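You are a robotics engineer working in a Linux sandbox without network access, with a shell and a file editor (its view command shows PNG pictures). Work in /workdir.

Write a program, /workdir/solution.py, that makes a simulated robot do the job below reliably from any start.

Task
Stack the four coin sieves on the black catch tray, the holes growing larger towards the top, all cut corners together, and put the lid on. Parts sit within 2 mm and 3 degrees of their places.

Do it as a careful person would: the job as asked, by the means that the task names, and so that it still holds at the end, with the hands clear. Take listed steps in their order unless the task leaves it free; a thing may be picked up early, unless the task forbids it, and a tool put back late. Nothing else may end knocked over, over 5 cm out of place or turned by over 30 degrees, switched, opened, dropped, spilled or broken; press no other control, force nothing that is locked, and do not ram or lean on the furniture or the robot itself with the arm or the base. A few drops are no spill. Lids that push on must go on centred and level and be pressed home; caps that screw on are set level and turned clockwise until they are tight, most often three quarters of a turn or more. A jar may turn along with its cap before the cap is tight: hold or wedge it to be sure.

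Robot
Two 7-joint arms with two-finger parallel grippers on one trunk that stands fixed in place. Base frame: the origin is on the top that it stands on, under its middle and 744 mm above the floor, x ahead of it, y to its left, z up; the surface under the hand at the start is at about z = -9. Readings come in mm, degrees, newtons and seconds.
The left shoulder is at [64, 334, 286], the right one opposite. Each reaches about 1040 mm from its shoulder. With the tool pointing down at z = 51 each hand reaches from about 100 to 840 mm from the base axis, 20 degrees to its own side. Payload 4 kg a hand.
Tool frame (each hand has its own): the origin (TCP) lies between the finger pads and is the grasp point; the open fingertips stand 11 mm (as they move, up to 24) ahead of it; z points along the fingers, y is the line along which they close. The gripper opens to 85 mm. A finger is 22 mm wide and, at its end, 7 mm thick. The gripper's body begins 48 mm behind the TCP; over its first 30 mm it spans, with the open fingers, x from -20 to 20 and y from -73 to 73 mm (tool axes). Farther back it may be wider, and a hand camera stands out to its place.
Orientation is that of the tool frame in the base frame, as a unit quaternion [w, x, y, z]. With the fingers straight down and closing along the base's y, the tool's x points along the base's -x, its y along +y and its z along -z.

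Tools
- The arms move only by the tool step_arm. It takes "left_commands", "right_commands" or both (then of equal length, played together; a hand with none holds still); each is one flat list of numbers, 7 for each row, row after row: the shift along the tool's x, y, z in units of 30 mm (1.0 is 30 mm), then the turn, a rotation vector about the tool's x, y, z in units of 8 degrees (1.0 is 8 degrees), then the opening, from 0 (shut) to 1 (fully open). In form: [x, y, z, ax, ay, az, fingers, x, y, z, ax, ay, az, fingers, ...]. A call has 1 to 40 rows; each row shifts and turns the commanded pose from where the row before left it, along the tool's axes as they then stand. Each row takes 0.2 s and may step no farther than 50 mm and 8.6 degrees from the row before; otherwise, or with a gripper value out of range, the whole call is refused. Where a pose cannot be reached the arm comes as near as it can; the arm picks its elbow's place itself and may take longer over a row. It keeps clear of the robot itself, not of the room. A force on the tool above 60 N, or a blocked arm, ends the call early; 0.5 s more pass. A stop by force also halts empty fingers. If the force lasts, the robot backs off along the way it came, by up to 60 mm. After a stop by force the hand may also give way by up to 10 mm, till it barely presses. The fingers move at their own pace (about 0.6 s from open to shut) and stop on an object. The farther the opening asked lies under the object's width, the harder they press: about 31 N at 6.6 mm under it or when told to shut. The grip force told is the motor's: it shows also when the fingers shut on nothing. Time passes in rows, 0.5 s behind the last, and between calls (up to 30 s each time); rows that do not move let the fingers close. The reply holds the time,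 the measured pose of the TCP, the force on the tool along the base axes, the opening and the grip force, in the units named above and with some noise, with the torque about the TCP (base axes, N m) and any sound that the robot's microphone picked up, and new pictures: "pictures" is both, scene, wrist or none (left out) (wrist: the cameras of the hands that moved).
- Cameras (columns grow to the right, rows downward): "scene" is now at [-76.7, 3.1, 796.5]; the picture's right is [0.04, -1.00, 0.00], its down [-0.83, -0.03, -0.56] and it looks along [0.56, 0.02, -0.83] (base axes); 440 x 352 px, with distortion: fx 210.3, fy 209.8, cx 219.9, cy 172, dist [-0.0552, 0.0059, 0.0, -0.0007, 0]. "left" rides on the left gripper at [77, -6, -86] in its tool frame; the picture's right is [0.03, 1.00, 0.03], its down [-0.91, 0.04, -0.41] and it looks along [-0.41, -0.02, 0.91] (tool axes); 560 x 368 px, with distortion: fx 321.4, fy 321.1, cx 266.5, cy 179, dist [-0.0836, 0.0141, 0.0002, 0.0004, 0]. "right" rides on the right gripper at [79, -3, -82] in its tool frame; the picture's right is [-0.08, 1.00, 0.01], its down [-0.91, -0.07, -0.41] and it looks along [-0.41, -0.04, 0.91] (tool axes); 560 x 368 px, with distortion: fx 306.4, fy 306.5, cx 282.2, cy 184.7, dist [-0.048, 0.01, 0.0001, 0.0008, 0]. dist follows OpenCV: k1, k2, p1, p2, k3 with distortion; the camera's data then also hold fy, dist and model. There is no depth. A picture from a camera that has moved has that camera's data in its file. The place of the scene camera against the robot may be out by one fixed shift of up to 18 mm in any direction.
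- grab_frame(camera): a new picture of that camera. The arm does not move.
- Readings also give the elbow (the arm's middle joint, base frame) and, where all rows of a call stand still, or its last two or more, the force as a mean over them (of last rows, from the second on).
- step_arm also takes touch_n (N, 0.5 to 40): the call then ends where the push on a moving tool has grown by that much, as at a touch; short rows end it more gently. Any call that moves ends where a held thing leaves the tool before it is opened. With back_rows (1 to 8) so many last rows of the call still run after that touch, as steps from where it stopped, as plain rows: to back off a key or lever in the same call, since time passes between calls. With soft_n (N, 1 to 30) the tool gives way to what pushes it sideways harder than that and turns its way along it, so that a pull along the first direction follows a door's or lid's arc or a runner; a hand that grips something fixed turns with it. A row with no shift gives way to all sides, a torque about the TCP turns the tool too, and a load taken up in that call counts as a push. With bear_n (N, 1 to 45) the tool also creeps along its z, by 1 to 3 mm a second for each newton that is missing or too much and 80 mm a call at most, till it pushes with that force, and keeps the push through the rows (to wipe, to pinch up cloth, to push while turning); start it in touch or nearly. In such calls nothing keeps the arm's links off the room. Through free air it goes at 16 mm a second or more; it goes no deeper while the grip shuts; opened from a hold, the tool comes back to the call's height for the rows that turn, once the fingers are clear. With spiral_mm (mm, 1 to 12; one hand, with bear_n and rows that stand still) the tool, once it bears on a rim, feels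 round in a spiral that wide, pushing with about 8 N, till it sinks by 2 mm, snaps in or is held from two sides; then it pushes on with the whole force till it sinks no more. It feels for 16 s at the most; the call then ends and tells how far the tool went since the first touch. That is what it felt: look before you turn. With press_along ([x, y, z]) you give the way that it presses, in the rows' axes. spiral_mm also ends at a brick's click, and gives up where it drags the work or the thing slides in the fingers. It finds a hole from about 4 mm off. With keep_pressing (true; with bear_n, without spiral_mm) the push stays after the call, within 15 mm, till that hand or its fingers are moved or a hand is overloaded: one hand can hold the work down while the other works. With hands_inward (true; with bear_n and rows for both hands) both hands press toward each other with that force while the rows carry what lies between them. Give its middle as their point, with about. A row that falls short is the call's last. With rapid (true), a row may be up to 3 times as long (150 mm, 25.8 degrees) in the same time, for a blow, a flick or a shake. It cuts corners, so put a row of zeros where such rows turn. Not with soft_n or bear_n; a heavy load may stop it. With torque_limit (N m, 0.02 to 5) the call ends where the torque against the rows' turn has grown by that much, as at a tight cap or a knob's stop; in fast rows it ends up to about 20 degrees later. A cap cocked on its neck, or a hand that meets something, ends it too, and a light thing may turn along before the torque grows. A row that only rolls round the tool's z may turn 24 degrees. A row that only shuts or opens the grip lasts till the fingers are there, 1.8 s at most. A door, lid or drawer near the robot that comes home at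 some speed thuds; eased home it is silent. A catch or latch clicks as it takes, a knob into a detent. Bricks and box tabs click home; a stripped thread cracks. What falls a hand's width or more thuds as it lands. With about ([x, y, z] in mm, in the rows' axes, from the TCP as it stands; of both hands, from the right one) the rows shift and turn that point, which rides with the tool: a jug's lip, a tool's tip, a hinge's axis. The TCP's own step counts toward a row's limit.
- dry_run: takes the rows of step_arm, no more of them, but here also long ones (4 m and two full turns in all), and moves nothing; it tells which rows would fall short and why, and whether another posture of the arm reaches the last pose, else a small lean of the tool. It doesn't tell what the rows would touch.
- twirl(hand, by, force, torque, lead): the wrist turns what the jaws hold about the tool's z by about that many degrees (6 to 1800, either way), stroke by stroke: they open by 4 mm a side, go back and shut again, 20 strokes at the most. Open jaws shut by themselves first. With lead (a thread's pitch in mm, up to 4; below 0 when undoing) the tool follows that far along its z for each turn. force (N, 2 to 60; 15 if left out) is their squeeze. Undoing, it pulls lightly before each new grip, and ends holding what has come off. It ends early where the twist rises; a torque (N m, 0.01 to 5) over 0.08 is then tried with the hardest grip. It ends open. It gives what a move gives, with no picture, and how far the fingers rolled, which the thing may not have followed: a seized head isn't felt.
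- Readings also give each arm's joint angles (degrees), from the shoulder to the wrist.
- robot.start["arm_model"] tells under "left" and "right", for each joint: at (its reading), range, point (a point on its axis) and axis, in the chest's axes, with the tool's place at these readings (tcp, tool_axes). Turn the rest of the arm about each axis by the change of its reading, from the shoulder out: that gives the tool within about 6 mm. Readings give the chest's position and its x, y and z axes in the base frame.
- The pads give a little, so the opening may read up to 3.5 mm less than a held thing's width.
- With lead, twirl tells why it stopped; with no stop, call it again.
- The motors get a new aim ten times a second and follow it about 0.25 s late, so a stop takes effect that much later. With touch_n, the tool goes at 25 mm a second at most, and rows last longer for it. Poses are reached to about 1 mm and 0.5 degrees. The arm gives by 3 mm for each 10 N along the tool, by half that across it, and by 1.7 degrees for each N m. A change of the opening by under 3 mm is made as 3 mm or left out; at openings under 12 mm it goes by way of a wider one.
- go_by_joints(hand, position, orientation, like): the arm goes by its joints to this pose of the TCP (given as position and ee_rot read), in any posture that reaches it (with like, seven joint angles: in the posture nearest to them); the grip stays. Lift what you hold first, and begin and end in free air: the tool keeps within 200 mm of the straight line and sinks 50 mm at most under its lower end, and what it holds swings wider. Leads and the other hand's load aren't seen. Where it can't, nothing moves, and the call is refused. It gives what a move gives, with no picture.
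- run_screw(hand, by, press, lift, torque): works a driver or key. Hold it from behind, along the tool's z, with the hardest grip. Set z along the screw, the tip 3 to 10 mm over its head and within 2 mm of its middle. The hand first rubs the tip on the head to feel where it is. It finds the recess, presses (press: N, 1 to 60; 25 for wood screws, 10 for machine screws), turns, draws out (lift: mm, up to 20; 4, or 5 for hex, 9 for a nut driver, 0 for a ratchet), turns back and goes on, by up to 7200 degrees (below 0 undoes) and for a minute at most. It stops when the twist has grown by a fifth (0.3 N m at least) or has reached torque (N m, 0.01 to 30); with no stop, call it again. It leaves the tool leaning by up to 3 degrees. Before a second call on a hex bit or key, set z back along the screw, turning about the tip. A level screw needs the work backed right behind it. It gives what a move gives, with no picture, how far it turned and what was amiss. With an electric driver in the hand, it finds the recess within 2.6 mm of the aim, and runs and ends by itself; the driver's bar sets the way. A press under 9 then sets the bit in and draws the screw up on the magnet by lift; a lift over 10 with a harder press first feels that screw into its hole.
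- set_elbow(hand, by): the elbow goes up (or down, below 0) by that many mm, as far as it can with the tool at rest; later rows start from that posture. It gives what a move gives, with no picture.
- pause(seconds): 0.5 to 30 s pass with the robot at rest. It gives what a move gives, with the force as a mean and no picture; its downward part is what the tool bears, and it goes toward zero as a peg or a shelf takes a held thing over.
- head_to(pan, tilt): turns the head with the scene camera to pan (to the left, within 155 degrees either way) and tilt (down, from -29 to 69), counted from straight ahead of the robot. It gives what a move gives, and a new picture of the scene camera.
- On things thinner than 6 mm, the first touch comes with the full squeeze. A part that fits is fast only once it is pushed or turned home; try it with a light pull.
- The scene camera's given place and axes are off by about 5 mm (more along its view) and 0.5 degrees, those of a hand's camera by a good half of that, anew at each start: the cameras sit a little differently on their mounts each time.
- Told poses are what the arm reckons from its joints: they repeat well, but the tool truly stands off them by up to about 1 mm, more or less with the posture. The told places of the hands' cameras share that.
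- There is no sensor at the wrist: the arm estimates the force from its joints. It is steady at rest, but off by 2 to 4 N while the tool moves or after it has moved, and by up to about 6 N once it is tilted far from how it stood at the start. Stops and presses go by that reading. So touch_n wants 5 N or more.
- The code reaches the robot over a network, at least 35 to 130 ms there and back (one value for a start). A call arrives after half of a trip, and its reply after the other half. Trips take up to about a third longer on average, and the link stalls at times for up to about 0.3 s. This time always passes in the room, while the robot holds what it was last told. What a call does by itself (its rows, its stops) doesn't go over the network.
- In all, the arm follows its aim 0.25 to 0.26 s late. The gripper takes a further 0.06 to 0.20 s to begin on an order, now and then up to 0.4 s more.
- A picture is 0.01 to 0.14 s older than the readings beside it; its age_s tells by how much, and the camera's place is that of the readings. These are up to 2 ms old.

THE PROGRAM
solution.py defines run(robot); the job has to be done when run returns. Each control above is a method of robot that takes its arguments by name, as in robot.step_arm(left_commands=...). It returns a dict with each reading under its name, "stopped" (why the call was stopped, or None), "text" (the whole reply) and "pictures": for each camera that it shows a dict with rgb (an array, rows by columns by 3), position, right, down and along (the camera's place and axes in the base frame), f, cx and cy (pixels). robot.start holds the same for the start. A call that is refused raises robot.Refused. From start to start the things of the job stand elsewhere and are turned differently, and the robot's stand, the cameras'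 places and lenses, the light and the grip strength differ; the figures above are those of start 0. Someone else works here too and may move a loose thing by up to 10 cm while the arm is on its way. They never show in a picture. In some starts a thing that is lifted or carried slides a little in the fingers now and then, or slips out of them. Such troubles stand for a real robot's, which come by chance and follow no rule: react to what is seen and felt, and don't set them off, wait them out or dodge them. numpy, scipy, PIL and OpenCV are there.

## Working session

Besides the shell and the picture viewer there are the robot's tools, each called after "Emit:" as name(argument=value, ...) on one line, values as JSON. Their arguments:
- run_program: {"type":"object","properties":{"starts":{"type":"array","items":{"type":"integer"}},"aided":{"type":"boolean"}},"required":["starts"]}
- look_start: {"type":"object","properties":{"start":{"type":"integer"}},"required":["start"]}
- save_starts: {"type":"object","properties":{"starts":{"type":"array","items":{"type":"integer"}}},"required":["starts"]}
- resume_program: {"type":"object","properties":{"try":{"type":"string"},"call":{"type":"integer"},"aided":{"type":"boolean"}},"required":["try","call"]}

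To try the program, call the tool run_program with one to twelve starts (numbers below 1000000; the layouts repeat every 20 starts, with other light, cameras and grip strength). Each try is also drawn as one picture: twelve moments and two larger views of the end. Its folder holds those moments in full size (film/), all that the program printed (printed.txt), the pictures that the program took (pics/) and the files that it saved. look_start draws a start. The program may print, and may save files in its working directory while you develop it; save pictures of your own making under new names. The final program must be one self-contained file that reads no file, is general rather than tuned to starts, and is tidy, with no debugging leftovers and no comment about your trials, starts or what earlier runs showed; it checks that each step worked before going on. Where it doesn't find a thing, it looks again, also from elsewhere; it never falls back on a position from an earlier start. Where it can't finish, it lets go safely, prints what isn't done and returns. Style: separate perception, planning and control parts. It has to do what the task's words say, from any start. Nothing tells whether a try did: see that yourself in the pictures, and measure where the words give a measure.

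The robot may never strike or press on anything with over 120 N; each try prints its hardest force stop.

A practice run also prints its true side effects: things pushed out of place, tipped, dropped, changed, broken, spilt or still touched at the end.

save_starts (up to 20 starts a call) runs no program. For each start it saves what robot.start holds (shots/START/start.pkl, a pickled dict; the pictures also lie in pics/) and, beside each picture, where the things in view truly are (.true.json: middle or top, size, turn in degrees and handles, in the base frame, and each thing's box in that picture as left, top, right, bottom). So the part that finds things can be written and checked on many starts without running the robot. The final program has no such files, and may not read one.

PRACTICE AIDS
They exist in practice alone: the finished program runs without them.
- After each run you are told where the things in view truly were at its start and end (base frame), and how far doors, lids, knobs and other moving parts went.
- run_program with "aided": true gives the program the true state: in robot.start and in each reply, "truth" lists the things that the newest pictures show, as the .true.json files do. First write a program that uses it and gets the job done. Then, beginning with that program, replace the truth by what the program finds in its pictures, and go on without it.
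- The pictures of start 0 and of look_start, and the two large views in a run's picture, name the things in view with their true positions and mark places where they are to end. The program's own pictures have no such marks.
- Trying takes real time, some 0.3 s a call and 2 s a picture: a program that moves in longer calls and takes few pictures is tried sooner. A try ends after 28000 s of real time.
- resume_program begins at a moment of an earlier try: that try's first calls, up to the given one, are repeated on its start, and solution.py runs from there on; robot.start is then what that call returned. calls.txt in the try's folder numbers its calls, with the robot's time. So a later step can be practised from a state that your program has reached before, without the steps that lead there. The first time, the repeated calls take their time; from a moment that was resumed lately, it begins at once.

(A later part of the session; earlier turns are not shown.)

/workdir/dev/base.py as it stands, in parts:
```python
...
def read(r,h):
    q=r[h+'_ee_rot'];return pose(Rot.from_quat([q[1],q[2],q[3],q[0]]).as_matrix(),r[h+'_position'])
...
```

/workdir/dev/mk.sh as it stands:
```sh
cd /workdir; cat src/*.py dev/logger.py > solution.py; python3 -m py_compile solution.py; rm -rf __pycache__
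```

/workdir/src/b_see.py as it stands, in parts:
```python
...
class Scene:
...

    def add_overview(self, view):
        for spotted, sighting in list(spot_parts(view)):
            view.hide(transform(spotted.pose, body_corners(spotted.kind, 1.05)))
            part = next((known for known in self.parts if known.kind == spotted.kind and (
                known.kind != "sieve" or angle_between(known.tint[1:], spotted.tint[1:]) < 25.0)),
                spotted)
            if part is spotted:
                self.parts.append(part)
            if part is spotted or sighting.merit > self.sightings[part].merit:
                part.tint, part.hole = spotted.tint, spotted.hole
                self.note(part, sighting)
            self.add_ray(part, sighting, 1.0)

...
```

```bash
cd /workdir && cat src/c_plan.py
```

```text
# ======================================================================================
# Planning
# ======================================================================================

WALL_OPENING, KNOB_OPENING = 24.0, 50.0
APPROACH = 40.0         # a grasp is approached and left along the part's axis, this far
HOVER = 34.0            # height over its place from which a held part is lowered
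MAST_RADIUS = 95.0      # kept free around the robot's own axis
CLOSE, WIDE = 0.72, 1.2     # mm per pixel of a close look and of an overview
WORK_AREA = [(x, y, 0.0) for y, ahead in ((0, 1), (-230, -1), (230, 1))
             for x in (270, 510, 750)[::ahead]]


def split_orientation(pose):
    """A tool orientation as its heading and its lean from straight down (a rotation vector)."""
    lean = unit(np.cross(-UP, pose[:3, 2])) * angle_between(-UP, pose[:3, 2])
    return bearing((turn(*-lean) @ pose)[:3, 0]), lean


def join_orientation(heading, lean):
    return turn(*lean) @ turn(0, 0, heading + 180.0) @ FINGERS_DOWN


class Reach:
    """What an arm can do with its elbow up."""

    def __init__(self, start, hand):
        model = start["arm_model"][hand]
        joints = np.array(model["point"]) @ np.array(start["chest axes"]) + start["chest position"]
        self.shoulder = joints[1]
        self.upper = np.linalg.norm(joints[3] - joints[1])
        self.fore = np.linalg.norm(joints[5] - joints[3])
        self.tool = np.linalg.norm(np.subtract(model["tcp"], model["point"][5]))
        outward = 35.0 * np.sign(self.shoulder[1])
        self.parking = (level_pose(*self.shoulder, outward) @ shift(490, 0, -40)
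                        @ join_orientation(0, (0, 0, 0)))
        self.parking_joints = [float(outward * model["axis"][0][2]), 25.0, 0.0, 85.0, 0.0, 70.0, 0.0]

    def to_wrist(self, pose):
        return pose[:3, 3] - self.tool * pose[:3, 2] - self.shoulder

    def heading(self, pose):
        """The tool's heading, unwrapped so that the last joint's stops lie at its ends."""
        outward = bearing(self.to_wrist(pose))
        return outward + wrap(split_orientation(pose)[0] - outward)

    def strain(self, pose):
        """0 for an easy pose, growing toward the joints' limits, infinite beyond them."""
        wrist = self.to_wrist(pose)
        span = np.linalg.norm(wrist)
        slack = self.upper + self.fore - span
        if slack < 12.0 or np.hypot(*wrist[:2]) < 290.0:
            return np.inf
        dip = np.arccos((span ** 2 + self.fore ** 2 - self.upper ** 2) / (2 * span * self.fore))
        elbow_axis = unit(np.cross(UP, wrist))
        forearm = Rotation.from_rotvec(elbow_axis * dip).apply(unit(wrist))
        elbow_ahead = (wrist - self.fore * forearm) @ np.cross(elbow_axis, UP)
        bend = angle_between(forearm, pose[:3, 2])
        bend_axis = np.cross(forearm, pose[:3, 2])
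        margins = np.array([(slack - 12.0) / 50.0, (elbow_ahead - 40.0) / 100.0,
                            (bend - 12.0) / 20.0, (112.0 - bend) / 15.0,
                            (158.0 - angle_between(bend_axis, -pose[:3, 1])) / 35.0,
                            (165.0 - abs(self.heading(pose) - bearing(wrist))) / 35.0,
                            (70.0 - angle_between(bend_axis, elbow_axis)) / 30.0])
        return np.inf if margins.min() < 0 else np.sum(np.clip(1 - margins, 0, 1) ** 2)

    def sweep(self, start, goal, stride=35.0, swing=7.0):
        """Poses from start to goal that swing round the shoulder and turn the way that the
        last joint allows."""
        def state(pose):
            out = pose[:2, 3] - self.shoulder[:2]
            return np.r_[bearing(out), np.hypot(*out), pose[2, 3],
                         self.heading(pose), split_orientation(pose)[1]]

        first, last = state(start), state(goal)
        change = last - first
        change[0] = np.radians(change[0]) * max(first[1], last[1])
        count = int(max(np.linalg.norm(change[:3]) / stride, np.linalg.norm(change[3:]) / swing))
        return [level_pose(*self.shoulder[:2], z, round_) @ level_pose(out, 0, 0, -round_)
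                @ join_orientation(heading, lean)
                for round_, out, z, heading, *lean in np.linspace(first, last, count + 2)]


def hand_points(opening):
    """Points on the hull of the fingers, the gripper and its camera, in the tool frame."""
    layers = [(-11, 11, opening / 2 + 8, FINGERTIP), (-14, 14, opening / 2 + 16, -5),
              (-20, 20, opening / 2 + 38, -25), (-20, 20, 73, -48),
              (-45, 45, 73, -78), (40, 105, 48, -66)]
    return np.array([(x, y, z) for back, front, half, z in layers
                     for x in np.linspace(back, front, 3) for y in np.linspace(-half, half, 5)])


def underside(kind, scale):
    """Points under a part, in its own frame."""
    rings = [outline(20.0, inset, -STANDING[kind], 0.0)[0] for inset in (0.0, 30.0)]
    return np.vstack(rings) * scale


def gaps(points, part, scale):
    """How far points lie beside a part, and how far above it."""
    local = transform(inverse(part.pose), points)
    top = KNOB_TOP * scale if part.kind == "lid" else 0.0
    return beyond_outline(local / scale) * scale, local[:, 2] - top


def seat_on(below, kind, scale):
    return below @ shift(0, 0, SIDE[kind] * scale)


@dataclass
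class Grasp:
    tool: np.ndarray    # the tool's pose in the part's frame
    opening: float      # of the fingers on the way in and out
    width: float        # of what they close on
    cost: float


def grasps_of(kind, scale):
    """Grasps on the lid's knob, or across a wall of the others. Leaning ones reach farther."""
    for lean in (0.0, 10.0, -8.0, 20.0, 30.0):
        tool = FINGERS_DOWN @ turn(0, lean, 0)
        corner = 11.0 * abs(np.sin(np.radians(lean)))
        if kind == "lid":
            cap = (KNOB_TOP - 3.0) * scale
            past_cap = (cap - 6.0 - corner) / np.cos(np.radians(lean))
            for heading in range(0, 360, 15):
                pose = level_pose(0, 0, cap, heading) @ tool @ shift(0, 0, past_cap - FINGERTIP)
                yield Grasp(pose, KNOB_OPENING, 2 * KNOB_RADIUS * scale, abs(lean) / 15)
        else:
            for wall, facing in product((0, 90, 180, 270), (90, -90)):
                tip = level_pose((HALF - WALL / 2) * scale, 0, corner - 19.0 * scale, facing)
                pose = turn(0, 0, wall) @ tip @ tool @ shift(0, 0, -FINGERTIP)
                yield Grasp(pose, WALL_OPENING, WALL * scale, abs(lean) / 15)


def cheapest_first(options):
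    """The options, given each after its cost, that are possible at all."""
    ranked = sorted(options, key=lambda option: option[0])
    return [option[1:] for option in ranked if np.isfinite(option[0])]


class Planner:
    """Chooses views, grasps, places and routes. Moves nothing."""

    def __init__(self, scene, reaches):
        self.scene, self.reaches = scene, reaches

    def clearance(self, points, ignored=()):
        """The least distance of the points from the parts and from the robot's mast."""
        from_mast = np.hypot(points[:, 0], points[:, 1]).min() - MAST_RADIUS
        return min([from_mast] + [np.maximum(*gaps(points, part, self.scene.scale)).min()
                                  for part in self.scene.parts if part not in ignored])

    def lies_on(self, part, other):
        """Whether a part lies on another or leans against it."""
        scale = self.scene.scale
        beside = gaps(transform(part.pose, underside(part.kind, scale)), other, scale)[0]
        return part.pose[2, 3] > self.scene.resting_height(part) + 4.0 and beside.min() < 5.0

    def route(self, hand, start, goal, hull, margin, held=None):
        """Poses from start to goal that rise wherever the hull comes near something."""
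        poses = self.reaches[hand].sweep(start, goal)
        floors = []
        for pose in poses:
            points = transform(pose, hull)
            headroom = points[:, 2].min() - self.scene.ground
            for part in self.scene.parts:
                if part is not held:
                    beside, above = gaps(points, part, self.scene.scale)
                    headroom = above[beside < 30.0].min(initial=headroom)
            floors.append(pose[2, 3] + margin - headroom)
        floors = ndimage.maximum_filter1d(floors, 3, mode="nearest")
        return [shift(0, 0, max(floor - pose[2, 3], 0.0)) @ pose
                for floor, pose in zip(floors, poses)] + [goal]

    def views(self, hand, camera, now, target, detail, unlike):
        """Costs and tool poses from which the hand's camera sees the target, best from
        straight above and with another heading than in the poses `unlike`."""
        reach, hull = self.reaches[hand], hand_points(FULL_OPENING)
        sight = unit(camera.mount[:3, :3] @ [0.0, -0.11, 1.0])
        upright = -np.degrees(np.arctan2(sight[0], sight[2]))
        for heading, slant, farther in product(range(0, 360, 20), (0, -8, 8, -20, 20), (1.0, 1.3)):
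            aim = camera.mount[:3, 3] + sight * camera.focal * detail * farther
            pose = (level_pose(*target, heading) @ FINGERS_DOWN @ turn(0, upright + slant, 0)
                    @ shift(*-aim))
            cost = reach.strain(pose)
            if np.isfinite(cost) and self.clearance(transform(pose, hull)) > 20.0:
                cost += (slant / (20 if detail == CLOSE else 50)) ** 2 + 4 * (farther - 1)
                cost += abs(reach.heading(pose) - reach.heading(now)) / 300
                cost += sum(max(0.0, 1 - angle_between(pose[:3, 1], other[:3, 1]) / 90.0)
                            for other in unlike)
                yield cost, pose

    def grasps(self, hand, part, goal=None):
        """Costs and grasps by which the hand can take up a part and bring it to the goal."""
        for grasp in grasps_of(part.kind, self.scene.scale):
            places = [part.pose] if goal is None else [part.pose, goal]
            poses = [place @ shift(0, 0, z) @ grasp.tool for place in places for z in (0, APPROACH)]
            hulls = np.vstack([transform(pose, hand_points(grasp.opening)) for pose in poses])
            room = min(self.clearance(hulls, [part]), hulls[:, 2].min() - self.scene.ground)
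            if room > 2.0:
                if goal is not None:
                    poses.append(goal @ shift(*-1.4 * grasp.tool[:2, 3], HOVER) @ grasp.tool)
                strain = max(map(self.reaches[hand].strain, poses))
                free = self.clearance(hulls[:len(hulls) // len(places)], [part])
                yield grasp.cost + strain + 2 * max(0.0, 1 - free / 25.0), grasp

    def lookouts(self, hand, view, in_hand, below, seat):
        """Costs and tool poses near the seat from which the camera sees the part below past
        the held one. The view tells what the held part and the fingers leave free."""
        shape = Shape(below, self.scene.scale)
        for x, y, z in product(range(-120, 121, 20), range(-120, 121, 20), (0, 30)):
            pose = seat @ shift(x, y, HOVER + z) @ inverse(in_hand)
            as_seen = view.tool @ inverse(pose) @ below.pose
            shown = (shape.silhouette(transform(inverse(as_seen), view.eye))
                     & view.shows(view.project(transform(as_seen, shape.points))))
            edges = shape.along[:, :2] * (shown * shape.trust)[:, None]
            weakest = np.linalg.eigvalsh(edges.T @ edges)[0]
            if weakest > 5.0:
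                cost = 25.0 / weakest + np.hypot(x, y) / 250 + z / 100
                yield cost + self.reaches[hand].strain(pose), pose

    def free_places(self, hand, part, now, in_hand):
        """Costs and poses at which the held part can be put down among the others."""
        scene, reach = self.scene, self.reaches[hand]
        hull = np.vstack([underside(part.kind, scene.scale),
                          transform(inverse(in_hand), hand_points(KNOB_OPENING))])
        xs, ys = (np.arange(low - 30, high + 31, 40.0) for low, high in scene.area.T)
        for x, y, yaw in product(xs, ys, range(0, 360, 45)):
            pose = level_pose(x, y, scene.resting_height(part), yaw)
            room = self.clearance(transform(pose, hull), [part])
            if room > 12.0:
                tool = pose @ inverse(in_hand)
                cost = reach.strain(tool) + reach.strain(shift(0, 0, HOVER) @ tool) + 40.0 / room
                cost += np.linalg.norm(scene.area.mean(axis=0) - (x, y)) / 400
                cost += distance(tool, now) / 800 + abs(reach.heading(tool) - reach.heading(now)) / 400
                yield cost, pose

    def steady_place(self, tray):
        """Where to put a tray that teeters on the mat's edge: a little farther onto the mat,
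        or just off it. None if it stands steady, or if there is no room."""
        scene = self.scene
        inward, margin = scene.mat_edge_by(tray) or (UP, np.inf)
        hull = underside(tray.kind, scene.scale)
        overlap = margin + (hull @ tray.pose[:3, :3].T @ inward).max()
        if margin > 13.0 or overlap < 0.0:
            return None
        way = np.clip(min(28.0 - margin, -overlap - 8.0, key=abs), -42.0, 42.0)
        lying = shift(0, 0, scene.resting_height(tray) - tray.pose[2, 3]) @ levelled(tray.pose)
        for share, aside in product((1.0, 0.7), (0, 15, -15)):
            goal = shift(*share * way * inward + aside * np.cross(UP, inward)) @ lying
            if self.clearance(transform(goal, hull), [tray]) > 6.0:
                return goal
        return None
```

```bash
cd /workdir && cat src/d_arm.py; cat dev/logger.py; cat dev/lib.py dev/mont.py
```

```text
# ======================================================================================
# Control
# ======================================================================================

TOUCH = 7.0             # N at which a part that is lowered has landed
SIEVES = 4
MOST_STEPS = 45


class Setback(Exception):
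    """A step did not work out."""


class Arm:
    """Moves one arm and keeps its latest reading."""

    def __init__(self, robot, hand):
        self.robot, self.hand = robot, hand
        self.reach, self.camera = Reach(robot.start, hand), Camera(robot.start, hand)
        self.reading = robot.start
        self.aim = self.pose
        self.opening = FULL_OPENING

    @property
    def pose(self):
        return tool_pose(self.reading, self.hand)

    @property
    def width(self):
        return self.reading[self.hand + "_gripper_width"]

    def rows(self, poses, stride, swing):
        rows, here = [], self.aim
        for pose in poses:
            step = to_twist(inverse(here) @ pose)
            count = int(np.ceil(max(np.linalg.norm(step[:3]) / stride,
                                    np.linalg.norm(step[3:]) / swing) - 1e-6))
            for i in range(count):
                along = step[:3] @ turn(*(step[3:] * i / count))[:3, :3]
                rows.append([*(along / count / 30), *(step[3:] / count / 8)])
            here = pose
        return rows

    def commands(self, rows):
        flat = [float(value) for row in rows for value in (*row, self.opening / FULL_OPENING)]
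        return {self.hand + "_commands": flat}

    def can_follow(self, stops):
        """Whether the robot's own solver gets through these poses."""
        poses = [self.aim]
        for stop in stops:
            poses += self.reach.sweep(poses[-1], stop, 200.0, 45.0)[1:]
        try:
            reply = self.robot.dry_run(**self.commands(self.rows(poses, 400.0, 90.0) + [[0] * 6]))
        except self.robot.Refused:
            return False
        return "would fall short" not in reply["text"]

    def move(self, poses, stride=40.0, rest=0, pictures="none", **options):
        """Goes through the poses and rests for some rows. Returns why it stopped, or None."""
        rows = self.rows(poses, stride, 8.0) + [[0] * 6] * rest
        while rows:
            batch, rows = rows[:40], rows[40:]
            self.reading = self.robot.step_arm(pictures="none" if rows else pictures,
                                               **self.commands(batch), **options)
            if self.reading["stopped"]:
                self.aim = self.pose
                return self.reading["stopped"]
            if "out of reach" in self.reading["text"]:
                self.aim = self.pose
                raise Setback(f"a pose is out of the {self.hand} arm's reach")
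        aim = poses[-1] if poses else self.aim
        miss = to_twist(inverse(aim) @ self.pose)
        # Half of a small miss is scatter in the servos, not a drift of their aim.
        self.aim = aim @ from_twist(miss * (0.5 if np.linalg.norm(miss[:3]) < 2.0 else 1.0))
        return None

    def go(self, poses, **options):
        trouble = self.move(poses, **options)
        if trouble:
            raise Setback(trouble)

    def look(self):
        self.go([], rest=1, pictures="wrist")
        return self.camera.view(self.reading)

    def grip(self, opening):
        self.opening = opening
        self.move([], rest=1)

    def park(self):
        """Goes out to its own side, into a posture with all joints far from their stops."""
        pose = self.reach.parking
        x, y, z, w = Rotation.from_matrix(pose[:3, :3]).as_quat().tolist()
        self.reading = self.robot.go_by_joints(hand=self.hand, position=pose[:3, 3].tolist(),
                                               orientation=[w, x, y, z],
                                               like=self.reach.parking_joints)
        self.aim = self.pose


class Job:
    """Builds the stack with one arm at a time, checking each step before the next."""

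    def __init__(self, robot):
        self.setbacks = (Setback, robot.Refused)
        self.arms = {hand: Arm(robot, hand) for hand in HANDS}
        self.arm = self.arms[HANDS[0]]      # the one at work; the other is parked
        self.scene = Scene()
        self.planner = Planner(self.scene, {hand: arm.reach for hand, arm in self.arms.items()})
        self.order = []                     # all parts, from the bottom up
        self.stack = []                     # those that have been seen in place
        self.stack_checked = False
        self.tray_shifts = 0
        self.held = self.grasp = self.in_hand = None
        self.tried = []                     # (part, hand, grasp) of each attempt so far

    # ---- Getting about

    def travel(self, goal):
        arm = self.arm
        hull = hand_points(max(arm.opening, arm.width))
        if self.held:
            load = transform(self.in_hand, underside(self.held.kind, self.scene.scale))
            hull = np.vstack([hull, load])
        margin = 24.0 if self.held else 15.0        # a held part may slide lower
        arm.go(self.planner.route(arm.hand, arm.aim, goal, hull, margin, self.held))
        self.check_grip()

    def use(self, hand):
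        if hand != self.arm.hand:
            self.travel(self.arm.reach.parking)
            self.arm = self.arms[hand]
        return self.arm

    def change_cost(self, hand):
        return 0.0 if hand == self.arm.hand else 0.35

    # ---- Looking

    def look_at(self, target, detail, hand=None, unlike=()):
        """A picture of the target, if possible by the given hand, else by the one at work."""
        options = [(cost + 0.6 * (name != (hand or self.arm.hand)), name, pose)
                   for name, arm in self.arms.items() for cost, pose
                   in self.planner.views(name, arm.camera, arm.aim, target, detail, unlike)]
        for name, pose in cheapest_first(options)[:36:3]:
            if self.use(name).can_follow([pose]):
                self.arm.opening = FULL_OPENING
                self.travel(pose)
                return self.arm.look()
        return None

    def inspect(self, part, hand=None):
        """Measures a part's pose from close above it, and returns that picture. If the part
        is not where it was, searches for it from ever farther places."""
        last = part.pose[:3, 3]
        places = sorted(WORK_AREA, key=lambda place: np.linalg.norm(place - last))
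        earlier = []
        for place in [None, last] + places:
            if place is not None:
                view = self.look_at(place, WIDE, hand)
                if not (view and self.scene.locate(view, part)):
                    continue
            for _ in range(2):
                expected = part.pose
                view = self.look_at(expected[:3, 3], CLOSE, hand, earlier[-2:])
                sighting = view and self.scene.locate(view, part)
                earlier.append(self.arm.aim)
                if not sighting:
                    break
                if sighting.in_view > 0.85 and np.linalg.norm((part.pose - expected)[:3, 3]) < 30.0:
                    return view
        raise Setback(f"the {part} is nowhere to be seen")

    def survey(self):
        """Finds all parts, measures the set and puts the sieves in order."""
        scene = self.scene
        for arm in sorted(self.arms.values(), key=lambda arm: -abs(arm.pose[1, 3])):
            arm.park()
        wanted = sorted(["tray", "lid"] + ["sieve"] * SIEVES)
        for again, place in product((False, True), WORK_AREA):
            view = self.look_at(place, WIDE, unlike=[self.arm.aim] * again)
            if view:
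                scene.add_overview(view)
            if sorted(part.kind for part in scene.parts) == wanted:
                break
        else:
            raise Setback("of the parts, only these were found: " + ", ".join(map(str, scene.parts)))
        scene.measure_set()
        sieves = [part for part in scene.parts if part.kind == "sieve"]
        while sieves:
            sieve = min(sieves, key=lambda part: distance(part.pose, self.arm.aim))
            sieves.remove(sieve)
            view = self.inspect(sieve)
            sieve.hole = measure_holes(view, Shape(sieve, scene.scale), sieve.pose) or sieve.hole
            scene.add_ray(sieve, scene.sightings[sieve], scene.scale)
        scene.measure_set()
        self.order = sorted(scene.parts, key=lambda part: (part.kind == "lid", part.hole))
        self.stack = self.order[:1]

    # ---- Handling

    def rank_grasps(self, part, goal):
        def repeats(hand, grasp):
            return sum(other is part and by == hand and np.allclose(way.tool[:3, 1], grasp.tool[:3, 1])
                       for other, by, way in self.tried)

        return cheapest_first((cost + self.change_cost(hand) + 0.3 * repeats(hand, grasp), hand, grasp)
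                              for hand in HANDS for cost, grasp in self.planner.grasps(hand, part, goal))

    def pick(self, part, goal=None):
        """Takes a part up. Returns whether the grasp will reach the goal too."""
        for target in [goal, None]:
            places = [part.pose] if target is None else [part.pose, target]
            for hand, grasp in self.rank_grasps(part, target)[:8]:
                stops = [place @ shift(0, 0, z) @ grasp.tool
                         for place in places for z in (APPROACH, 0, APPROACH)]
                if self.use(hand).can_follow(stops):
                    self.take(part, grasp)
                    return target is goal
        raise Setback(f"the {part} cannot be grasped where it is")

    def take(self, part, grasp):
        arm = self.arm
        self.tried.append((part, arm.hand, grasp))
        arm.opening = grasp.opening
        self.travel(part.pose @ shift(0, 0, APPROACH) @ grasp.tool)
        seen = self.scene.follow(arm.look(), part)
        if seen is None or distance(seen, part.pose) > 5.0:
            raise Setback(f"the {part} is no longer where it was")
        self.grasp = grasp
        arm.go([part.pose @ grasp.tool], stride=10.0, touch_n=10.0)
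        arm.grip(0.0)
        self.held, self.in_hand = part, inverse(grasp.tool)
        self.check_grip()
        arm.go([shift(*12.0 * unit(part.pose[:3, 2] + UP)) @ arm.aim], stride=6.0)
        self.check_grip()

    def grip_holds(self):
        return 0.3 * self.grasp.width < self.arm.width < self.grasp.width + 4.0

    def check_grip(self):
        if self.held and not self.grip_holds():
            raise Setback(f"the {self.held} is not in the fingers")

    def look_at_held(self):
        """Measures how the part sits in the fingers. Returns the picture with it left out."""
        view = self.arm.look()
        self.check_grip()
        pose = self.scene.find_held(view, self.held, view.tool @ self.in_hand)
        if pose is None:
            raise Setback(f"the {self.held} hangs askew in the fingers")
        self.in_hand = inverse(view.tool) @ pose
        view.hide(transform(pose, body_corners(self.held.kind, self.scene.scale)))
        return view

    def holding_at(self, goal, height):
        return goal @ shift(0, 0, height) @ inverse(self.in_hand)

    def lower(self, goal, early, late):
        """Lowers the held part till it lands. Returns whether that was no more than `early`
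        above the goal or `late` below it."""
        arm = self.arm
        for height, stride in ((11.0, 5.0), (-late - 3.0, 2.5)):
            if arm.move([self.holding_at(goal, height)], stride=stride, touch_n=TOUCH):
                break
        self.check_grip()
        return -late < (inverse(goal) @ arm.pose @ self.in_hand)[2, 3] < early

    def let_go(self):
        """Opens the fingers and draws them out of the part."""
        arm, grasp = self.arm, self.grasp
        if self.held:
            self.held.pose = arm.pose @ self.in_hand
        self.held = self.grasp = None
        arm.grip(grasp.opening)
        arm.go([arm.aim @ inverse(grasp.tool) @ shift(0, 0, APPROACH) @ grasp.tool], stride=15.0)

    def set_aside(self):
        """Puts the held part down on a free place."""
        blocked = []
        for goal, in cheapest_first(self.planner.free_places(self.arm.hand, self.held, self.arm.aim,
                                                             self.in_hand)):
            stops = [self.holding_at(goal, height) for height in (HOVER + 12.0, 0.0)]
            if any(distance(goal, other) < 2 * HALF for other in blocked):
                continue
            blocked.append(goal)
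            if self.arm.can_follow(stops):
                self.travel(stops[0])
                if self.lower(goal, early=15.0, late=9.0):
                    self.let_go()
                    return
                self.arm.go(stops[:1], stride=15.0)
        raise Setback(f"there is no free place for the {self.held}")

    def recover(self):
        """Frees the hand after a setback."""
        self.stack_checked = False
        if self.grasp:
            self.arm.move([], rest=1)
            if self.held and self.grip_holds():
                self.set_aside()
            else:
                self.let_go()

    # ---- Stacking

    def seat_of(self, part):
        return seat_on(self.order[self.order.index(part) - 1].pose, part.kind, self.scene.scale)

    def sits_level(self, part):
        """Whether a part is as low as its seat; on a rim it stands higher, or aslant."""
        seat = self.seat_of(part)
        return -6.0 < part.pose[2, 3] - seat[2, 3] < 2.8 and tilt_of(part.pose) < 2.0

    def follow_top(self):
        """Brings the poses of the stacked parts in line under the top one."""
        top = levelled(self.stack[-1].pose)
        for part in self.stack[:-1]:
            part.pose = shift(0, 0, part.pose[2, 3] - top[2, 3]) @ top

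    def check_stack(self):
        """Makes sure that the tray stands steady and that the top part is seated."""
        top = self.stack[-1]
        height = top.pose[2, 3]
        self.inspect(top)
        if top.kind == "tray":
            goal = self.planner.steady_place(top)
            if goal is not None and self.tray_shifts < 4:
                self.tray_shifts += 1
                self.pick(top, goal)
                self.arm.go([self.holding_at(goal, 12.0)], stride=10.0)
                self.lower(goal, early=12.0, late=7.0)
                self.let_go()
                return
        else:
            if abs(top.pose[2, 3] - height) < 9.0:
                self.follow_top()
            if not self.sits_level(top):
                self.stack.pop()
                return
        self.stack_checked = True

    def put_on_stack(self):
        """Lines the held part up with the top of the stack, both seen in one picture, and
        lowers it into its seat."""
        arm, part, below = self.arm, self.held, self.stack[-1]
        view = self.look_at_held()
        lookouts = cheapest_first(self.planner.lookouts(arm.hand, view, self.in_hand, below,
                                                        self.seat_of(part)))
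        for lookout, in lookouts[:9:3]:
            self.travel(lookout)
            seen = self.scene.follow(self.look_at_held(), below)
            if seen is None:
                raise Setback(f"the {below} is no longer where it was")
            below.pose = levelled(seen)
            seat = self.seat_of(part)
            self.travel(self.holding_at(seat, HOVER))
            if self.lower(seat, early=2.8, late=3.0):
                self.let_go()
                return
            arm.go([self.holding_at(seat, HOVER)], stride=10.0)
        raise Setback(f"the {part} does not go into its seat")

    def add(self, part):
        seat = self.seat_of(part)
        ways = self.rank_grasps(part, seat)
        self.inspect(part, ways[0][0] if ways else None)
        if not self.pick(part, seat):
            self.set_aside()
            return
        self.put_on_stack()
        self.inspect(part)
        off = to_twist(inverse(self.seat_of(part)) @ part.pose)
        if not (self.sits_level(part) and np.hypot(*off[:2]) < 15.0 and abs(off[5]) < 10.0):
            raise Setback(f"the {part} is not seated")
        self.stack.append(part)

    def part_in_the_way(self):
        """A loose part that lies on the stack or on the part that is to go on next."""
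        wanted, *later = self.order[len(self.stack):]
        for part, under in [*product([wanted] + later, self.stack[-1:]), *product(later, [wanted])]:
            if self.planner.lies_on(part, under):
                return part
        return None

    def build(self):
        astray = None
        for _ in range(MOST_STEPS):
            if len(self.stack) == len(self.order):
                return
            try:
                if self.grasp:
                    self.recover()
                elif astray:
                    self.inspect(astray)
                    astray = None
                elif obstacle := self.part_in_the_way():
                    self.inspect(obstacle)
                    self.pick(obstacle)
                    self.set_aside()
                elif not self.stack_checked:
                    self.check_stack()
                else:
                    self.add(self.order[len(self.stack)])
            except self.setbacks as setback:
                print("Setback:", setback)
                astray = self.held or astray
                self.stack_checked = False


def run(robot):
    job = Job(robot)
    job.survey()
    job.build()
    job.travel(job.arm.reach.parking)
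    print("stacked", len(job.stack))


# ---- development logging wrapper
import pickle, time, sys
class Logged:
    def __init__(s,robot):
        s._r=robot;s.start=robot.start;s.Refused=robot.Refused;s.log=[];s.notes=[]
    def __getattr__(s,n):
        f=getattr(s._r,n)
        def g(**k):
            fr=sys._getframe(1);names=[];part=''
            while fr and fr.f_code.co_name not in('run','build'):
                if fr.f_code.co_name not in('move','go','w'): names.append(fr.f_code.co_name)
                if not part and isinstance(fr.f_locals.get('part'),Part): part=str(fr.f_locals['part'])
                fr=fr.f_back
            tag='/'.join(names[::-1])+' '+part.replace('sieve with ','').replace(' mm holes','')
            try: r=f(**k)
            except s.Refused as e: note('REFUSED',n,tag,e);raise
            s.log.append((tag,n,{a:b for a,b in k.items() if 'commands' not in a},dict(r)))
            extra=[l for l in r['text'].split('\n') if 'short' in l or 'sound' in l or 'out of reach' in l]
            h=k.get('hand') or ('left' if 'left_commands' in k else 'right')
            if n!='dry_run' or extra: note(n if n!='step_arm' else '',tag,h[0],r.get('time_s'),r.get(h+'_position'),r.get(h+'_gripper_width'),np.int32(r.get(h+'_joint angles',[])),(r.get('stopped') or '')[:75],*extra)
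            return r
        return g
def note(*a): ROBOT.notes.append('[%d] '%len(ROBOT.log)+' '.join(str(x) for x in a))
def spy(cls,name,show):
    f=getattr(cls,name)
    def w(*a,**k):
        r=f(*a,**k);note('      *',name,*show(r,*a,**k));return r
    setattr(cls,name,w)
def brief(T): return None if T is None else '%s yaw %.1f tilt %.1f'%(T[:3,3].round(1),bearing(T[:3,0]),tilt_of(T))
def sg(r): return r and 'm%.2f v%.2f s%d c%.2f %s'%(r.matched,r.in_view,r.sides,r.cut,brief(r.pose))
_fit=fit_shape;LAST=[None]
def fit_shape(*a,**k): LAST[0]=_fit(*a,**k);return LAST[0]
spy(Scene,'locate',lambda r,s,v,p:(p,sg(r)))
spy(Scene,'follow',lambda r,s,v,p:(p,r is not None,sg(LAST[0]),to_twist(inverse(p.pose)@LAST[0].pose)))
spy(Scene,'find_held',lambda r,s,v,p,e:(p,'m%.2f'%LAST[0].matched,None if r is None else to_twist(inverse(e)@r)))
spy(Scene,'measure_set',lambda r,s:('%.1f ground %.1f'%(s.scale*110,s.ground),[round(float(p.hole),1) for p in s.parts]))
spy(Scene,'add_overview',lambda r,s,v:[str(p) for p in s.parts])
spy(Scene,'mat_edge_by',lambda r,s,p:(r,))
spy(Job,'lower',lambda r,s,g,**k:(r,to_twist(inverse(g)@s.arm.pose@s.in_hand)))
_print=print
def print(*a): note('PRINT',*a);_print('[%d]'%len(ROBOT.log),*[str(x)[:90] for x in a])
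_run=run
def run(robot):
    global ROBOT
    np.set_printoptions(precision=2,suppress=True,linewidth=200)
    ROBOT=Logged(robot);t0=time.process_time()
    try: _run(ROBOT)
    finally:
        note('cpu',time.process_time()-t0)
        pickle.dump({'start':dict(robot.start),'log':ROBOT.log},open('log.pkl','wb'));open('notes.txt','w').write('\n'.join(ROBOT.notes)+'\n')
import sys,glob,pickle,time,os
os.environ['OMP_NUM_THREADS']='1';os.environ['OPENBLAS_NUM_THREADS']='1'
sys.path.insert(0,'/workdir/dev');sys.path.insert(0,'/workdir/tmp')
open('/workdir/tmp/sol.py','w').write(''.join(open(f).read() for f in sorted(glob.glob('/workdir/src/*.py'))))
from sol import *
import sol
from mont import mont
from collections import defaultdict
np.set_printoptions(precision=2,suppress=True,linewidth=200)
HOLES={'blue':16.9,'yellow':19.6,'red':21.6,'green':24.7}
def kind(n): return {'catch':'tray','sorter':'lid'}.get(n,'sieve')
def truths(r):
    out={}
    for x in r.get('truth') or []:
        n=x['name'].split()[0]
        if n in HOLES or n in('catch','sorter'):
            s=x['size'][0]/110
            out[n]=(level_pose(*x['centre'],x['yaw'])@shift(0,0,(16.15 if n!='sorter' else -6.8)*s),s,x['tilt'])
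    return out
def load(run): return pickle.load(open(run+'/log.pkl','rb'))
def views(run,fast=True):
    d=load(run);cams={h:Camera(d['start'],h) for h in HANDS}
    if fast:
        for c in cams.values(): c.offset_from_pads=lambda v,c=c:c.offsets[0]
    for i,(tag,*_,r) in enumerate(d['log']):
        for h in r.get('pictures') or {}:
            if h!='scene':
                v=cams[h].view(r);v.rgb=r['pictures'][h]['rgb'];v.hand=h
                yield i+1,tag,r,v
def draw(v,items,k=1,text='',mask=True,gamma=1):
    im=(255*(v.rgb/255.)**gamma).astype(np.uint8)
    if mask: im[v.clear==0]=im[v.clear==0]//2+np.uint8([60,0,60])
    im=cv2.resize(im,None,fx=k,fy=k,interpolation=cv2.INTER_CUBIC)
    for sh,p in items:
        for a in v.project(transform(p,sh.points[sh.silhouette(transform(inverse(p),v.eye))])): cv2.circle(im,tuple(int(round((z+.5)*k-.5)) for z in a),1,(0,255,255),-1)
    cv2.putText(im,text,(5,15),0,.5,(255,0,255),1);return im
import pickle,cv2,numpy as np,sys
def mont(ims,n=3,out='tmp/all.png',k=1):
    ims=[cv2.resize(i,None,fx=k,fy=k,interpolation=cv2.INTER_CUBIC if k>1 else cv2.INTER_AREA) for i in ims]
    h=max(i.shape[0] for i in ims);w=max(i.shape[1] for i in ims)
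    ims=[np.pad(i,((0,h-i.shape[0]),(0,w-i.shape[1]),(0,0))) for i in ims]
    while len(ims)%n: ims.append(ims[0]*0)
    cv2.imwrite(out,np.vstack([np.hstack(ims[i:i+n]) for i in range(0,len(ims),n)])[:,:,::-1])
if __name__=='__main__':
    d=pickle.load(open(sys.argv[1]+'/log.pkl','rb'));ims=[]
    for tag,*_,r in d['log']:
        for c,p in r.get('pictures',{}).items():
            if len(sys.argv)>4 and tag not in sys.argv[4:]: continue
            im=p['rgb'].copy();cv2.putText(im,tag,(5,20),0,0.6,(255,0,255),1);ims.append(im)
    mont(ims,int(sys.argv[2]),k=float(sys.argv[3]))
```

```bash
cd /workdir && python3 - <<'E'
import re
p='src/b_see.py';s=open(p).read()
s=s.replace("""    def add_overview(self, view):
""","""    def add_overview(self, view):
        self.overviews.append(view)
""")
open(p,'w').write(s)
E
bash dev/mk.sh; cat runs/007_start0/notes.txt | cut -c1-200
```

```text
[1] go_by_joints survey/park  l 8.6 [465.2, 614.9, 246.0] 85.1 [-33  28   2  80  -1  71   1] 
[2] go_by_joints survey/park  r 16.3 [462.0, -616.5, 245.8] 85.1 [-34  27   1  81  -1  71   1] 
[4]  survey/look_at/travel  r 22.1 [221.6, 21.3, 260.2] 85.1 [  65   19  -15   95   20   76 -127] 
[5]  survey/look_at/look  r 22.9 [222.1, 21.3, 260.3] 85.1 [  65   19  -15   95   20   76 -127] 
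[5]       * add_overview sieve with 21 mm holes sieve with 17 mm holes
[7]  survey/look_at/travel  r 27.1 [464.0, 21.7, 261.9] 85.1 [  45   33  -10   72   24   77 -100] 
[8]  survey/look_at/look  r 27.9 [463.5, 22.0, 262.1] 85.1 [  45   33  -10   72   24   77 -100] 
[8]       * add_overview sieve with 21 mm holes sieve with 16 mm holes sieve with 19 mm holes lid tray
[10]  survey/look_at/travel  r 31.6 [665.1, 17.6, 253.2] 85.1 [ 35  47  -9  49  31  72 -68] 
[11]  survey/look_at/look  r 32.3 [664.3, 17.9, 253.4] 85.1 [ 35  47  -9  49  31  72 -68] 
[11]       * add_overview sieve with 21 mm holes sieve with 16 mm holes sieve with 19 mm holes lid tray sieve with 24 mm holes
[11]       * measure_set 110.8 ground -7.1 [21.2, 16.4, 19.2, 0.0, 0.0, 23.6]
[13]  survey/inspect/look_at/travel 19 r 35.9 [638.3, 120.1, 134.9] 85.1 [ 37  59 -17  46  30  65 -54] 
[14]  survey/inspect/look_at/look 19 r 36.7 [638.5, 119.7, 135.3] 85.1 [ 37  59 -17  46  30  65 -54] 
[14]       * locate sieve with 19 mm holes m0.91 v1.00 s5 c0.93 [686.  127.   24.5] yaw 0.8 tilt 2.8
[16]  survey/inspect/look_at/travel 24 r 39.1 [655.4, -136.0, 141.4] 85.1 [  9  42 -20  81  29  44 -41] 
[17]  survey/inspect/look_at/look 24 r 39.9 [655.9, -136.7, 140.3] 85.1 [  9  42 -20  81  29  44 -41] 
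[17]       * locate sieve with 24 mm holes m1.00 v1.00 s5 c0.91 [ 703.8 -128.2   25.6] yaw -179.0 tilt 0.4
[19]  survey/inspect/look_at/travel 16 r 43.5 [275.0, -121.5, 141.7] 85.1 [  54   16   -9  127   29   44 -125] 
[20]  survey/inspect/look_at/look 16 r 44.2 [275.5, -121.3, 141.5] 85.1 [  54   16   -9  127   29   44 -125] 
[20]       * locate sieve with 16 mm holes m1.00 v1.00 s5 c0.88 [ 317.5 -144.    25.4] yaw -79.8 tilt 0.3
[22]  survey/inspect/look_at/travel 21 r 46.9 [278.6, 153.2, 138.6] 85.1 [  69   44  -10   75   24   71 -127] 
[23]  survey/inspect/look_at/look 21 r 47.7 [278.7, 152.9, 139.0] 85.1 [  69   44  -10   75   24   70 -127] 
[23]       * locate sieve with 21 mm holes m1.00 v1.00 s5 c0.97 [321.8 126.5  25.5] yaw 13.4 tilt 0.2
[23]       * measure_set 110.5 ground -6.3 [21.4, 16.6, 19.4, 0.0, 0.0, 24.2]
[25]  check_stack/inspect/look_at/travel tray r 49.8 [469.4, 174.9, 140.9] 85.1 [ 53  53 -14  57  30  70 -91] 
[26]  check_stack/inspect/look_at/look tray r 50.5 [469.9, 174.8, 141.2] 85.1 [ 53  52 -13  58  30  69 -92] 
[26]       * locate tray m0.82 v1.00 s5 c0.96 [519.6 164.4  25.5] yaw 47.0 tilt 0.1
[26] cpu 6.736254852
```

Emit:
run_program(starts=[0,9], aided=true)

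```text
start 0: the program ran to its end; ended at 235 s after 148 calls; force stops 0; side effects: none; picture: runs/008_start0/film.png
truly, at the start (base frame, mm): catch tray middle [520.0, 164.0, 11.0], turned 47.0 degrees; blue coin sieve middle [318.0, -144.0, 11.0], turned -80.0 degrees; yellow coin sieve middle [688.0, 126.0, 11.0], turned 1.0 degrees; red coin sieve middle [322.0, 126.0, 11.0], turned 13.0 degrees; green coin sieve middle [704.0, -128.0, 11.0], turned -179.0 degrees; sorter lid middle [497.0, -121.0, 12.0], turned -1.0 degrees; grey desk pad middle [525.0, 9.0, -7.0], turned -176.0 degrees
truly, at the end (base frame, mm): catch tray middle [522.0, 131.0, 11.0], turned 47.0 degrees; blue coin sieve middle [522.0, 131.0, 36.0], turned 47.0 degrees; yellow coin sieve middle [522.0, 131.0, 62.0], turned 47.0 degrees; red coin sieve middle [522.0, 130.0, 87.0], turned 47.0 degrees; green coin sieve middle [522.0, 130.0, 113.0], turned 47.0 degrees; sorter lid middle [523.0, 130.0, 140.0], turned 47.0 degrees
[29] Setback: the tray is no longer where it was
[148] stacked 6

start 9: the program ran to its end; ended at 199 s after 127 calls; force stops 0; side effects: none; picture: runs/008_start9/film.png
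truly, at the start (base frame, mm): catch tray middle [477.0, -115.0, 14.0], turned -23.0 degrees; blue coin sieve middle [666.0, 71.0, 14.0], turned -55.0 degrees; yellow coin sieve middle [230.0, -76.0, 14.0], turned 33.0 degrees; red coin sieve middle [499.0, 37.0, 14.0], turned 69.0 degrees; green coin sieve middle [289.0, 115.0, 14.0], turned 87.0 degrees; sorter lid middle [708.0, -118.0, 15.0], turned 48.0 degrees; grey desk pad middle [469.0, -39.0, -4.0], turned -3.0 degrees
truly, at the end (base frame, mm): catch tray middle [476.0, -115.0, 14.0], turned -23.0 degrees; blue coin sieve middle [476.0, -116.0, 41.0], turned -23.0 degrees; yellow coin sieve middle [476.0, -116.0, 68.0], turned -23.0 degrees; red coin sieve middle [476.0, -116.0, 95.0], turned -23.0 degrees; green coin sieve middle [476.0, -116.0, 122.0], turned -23.0 degrees; sorter lid middle [476.0, -116.0, 150.0], turned -22.0 degrees
[127] stacked 6
```

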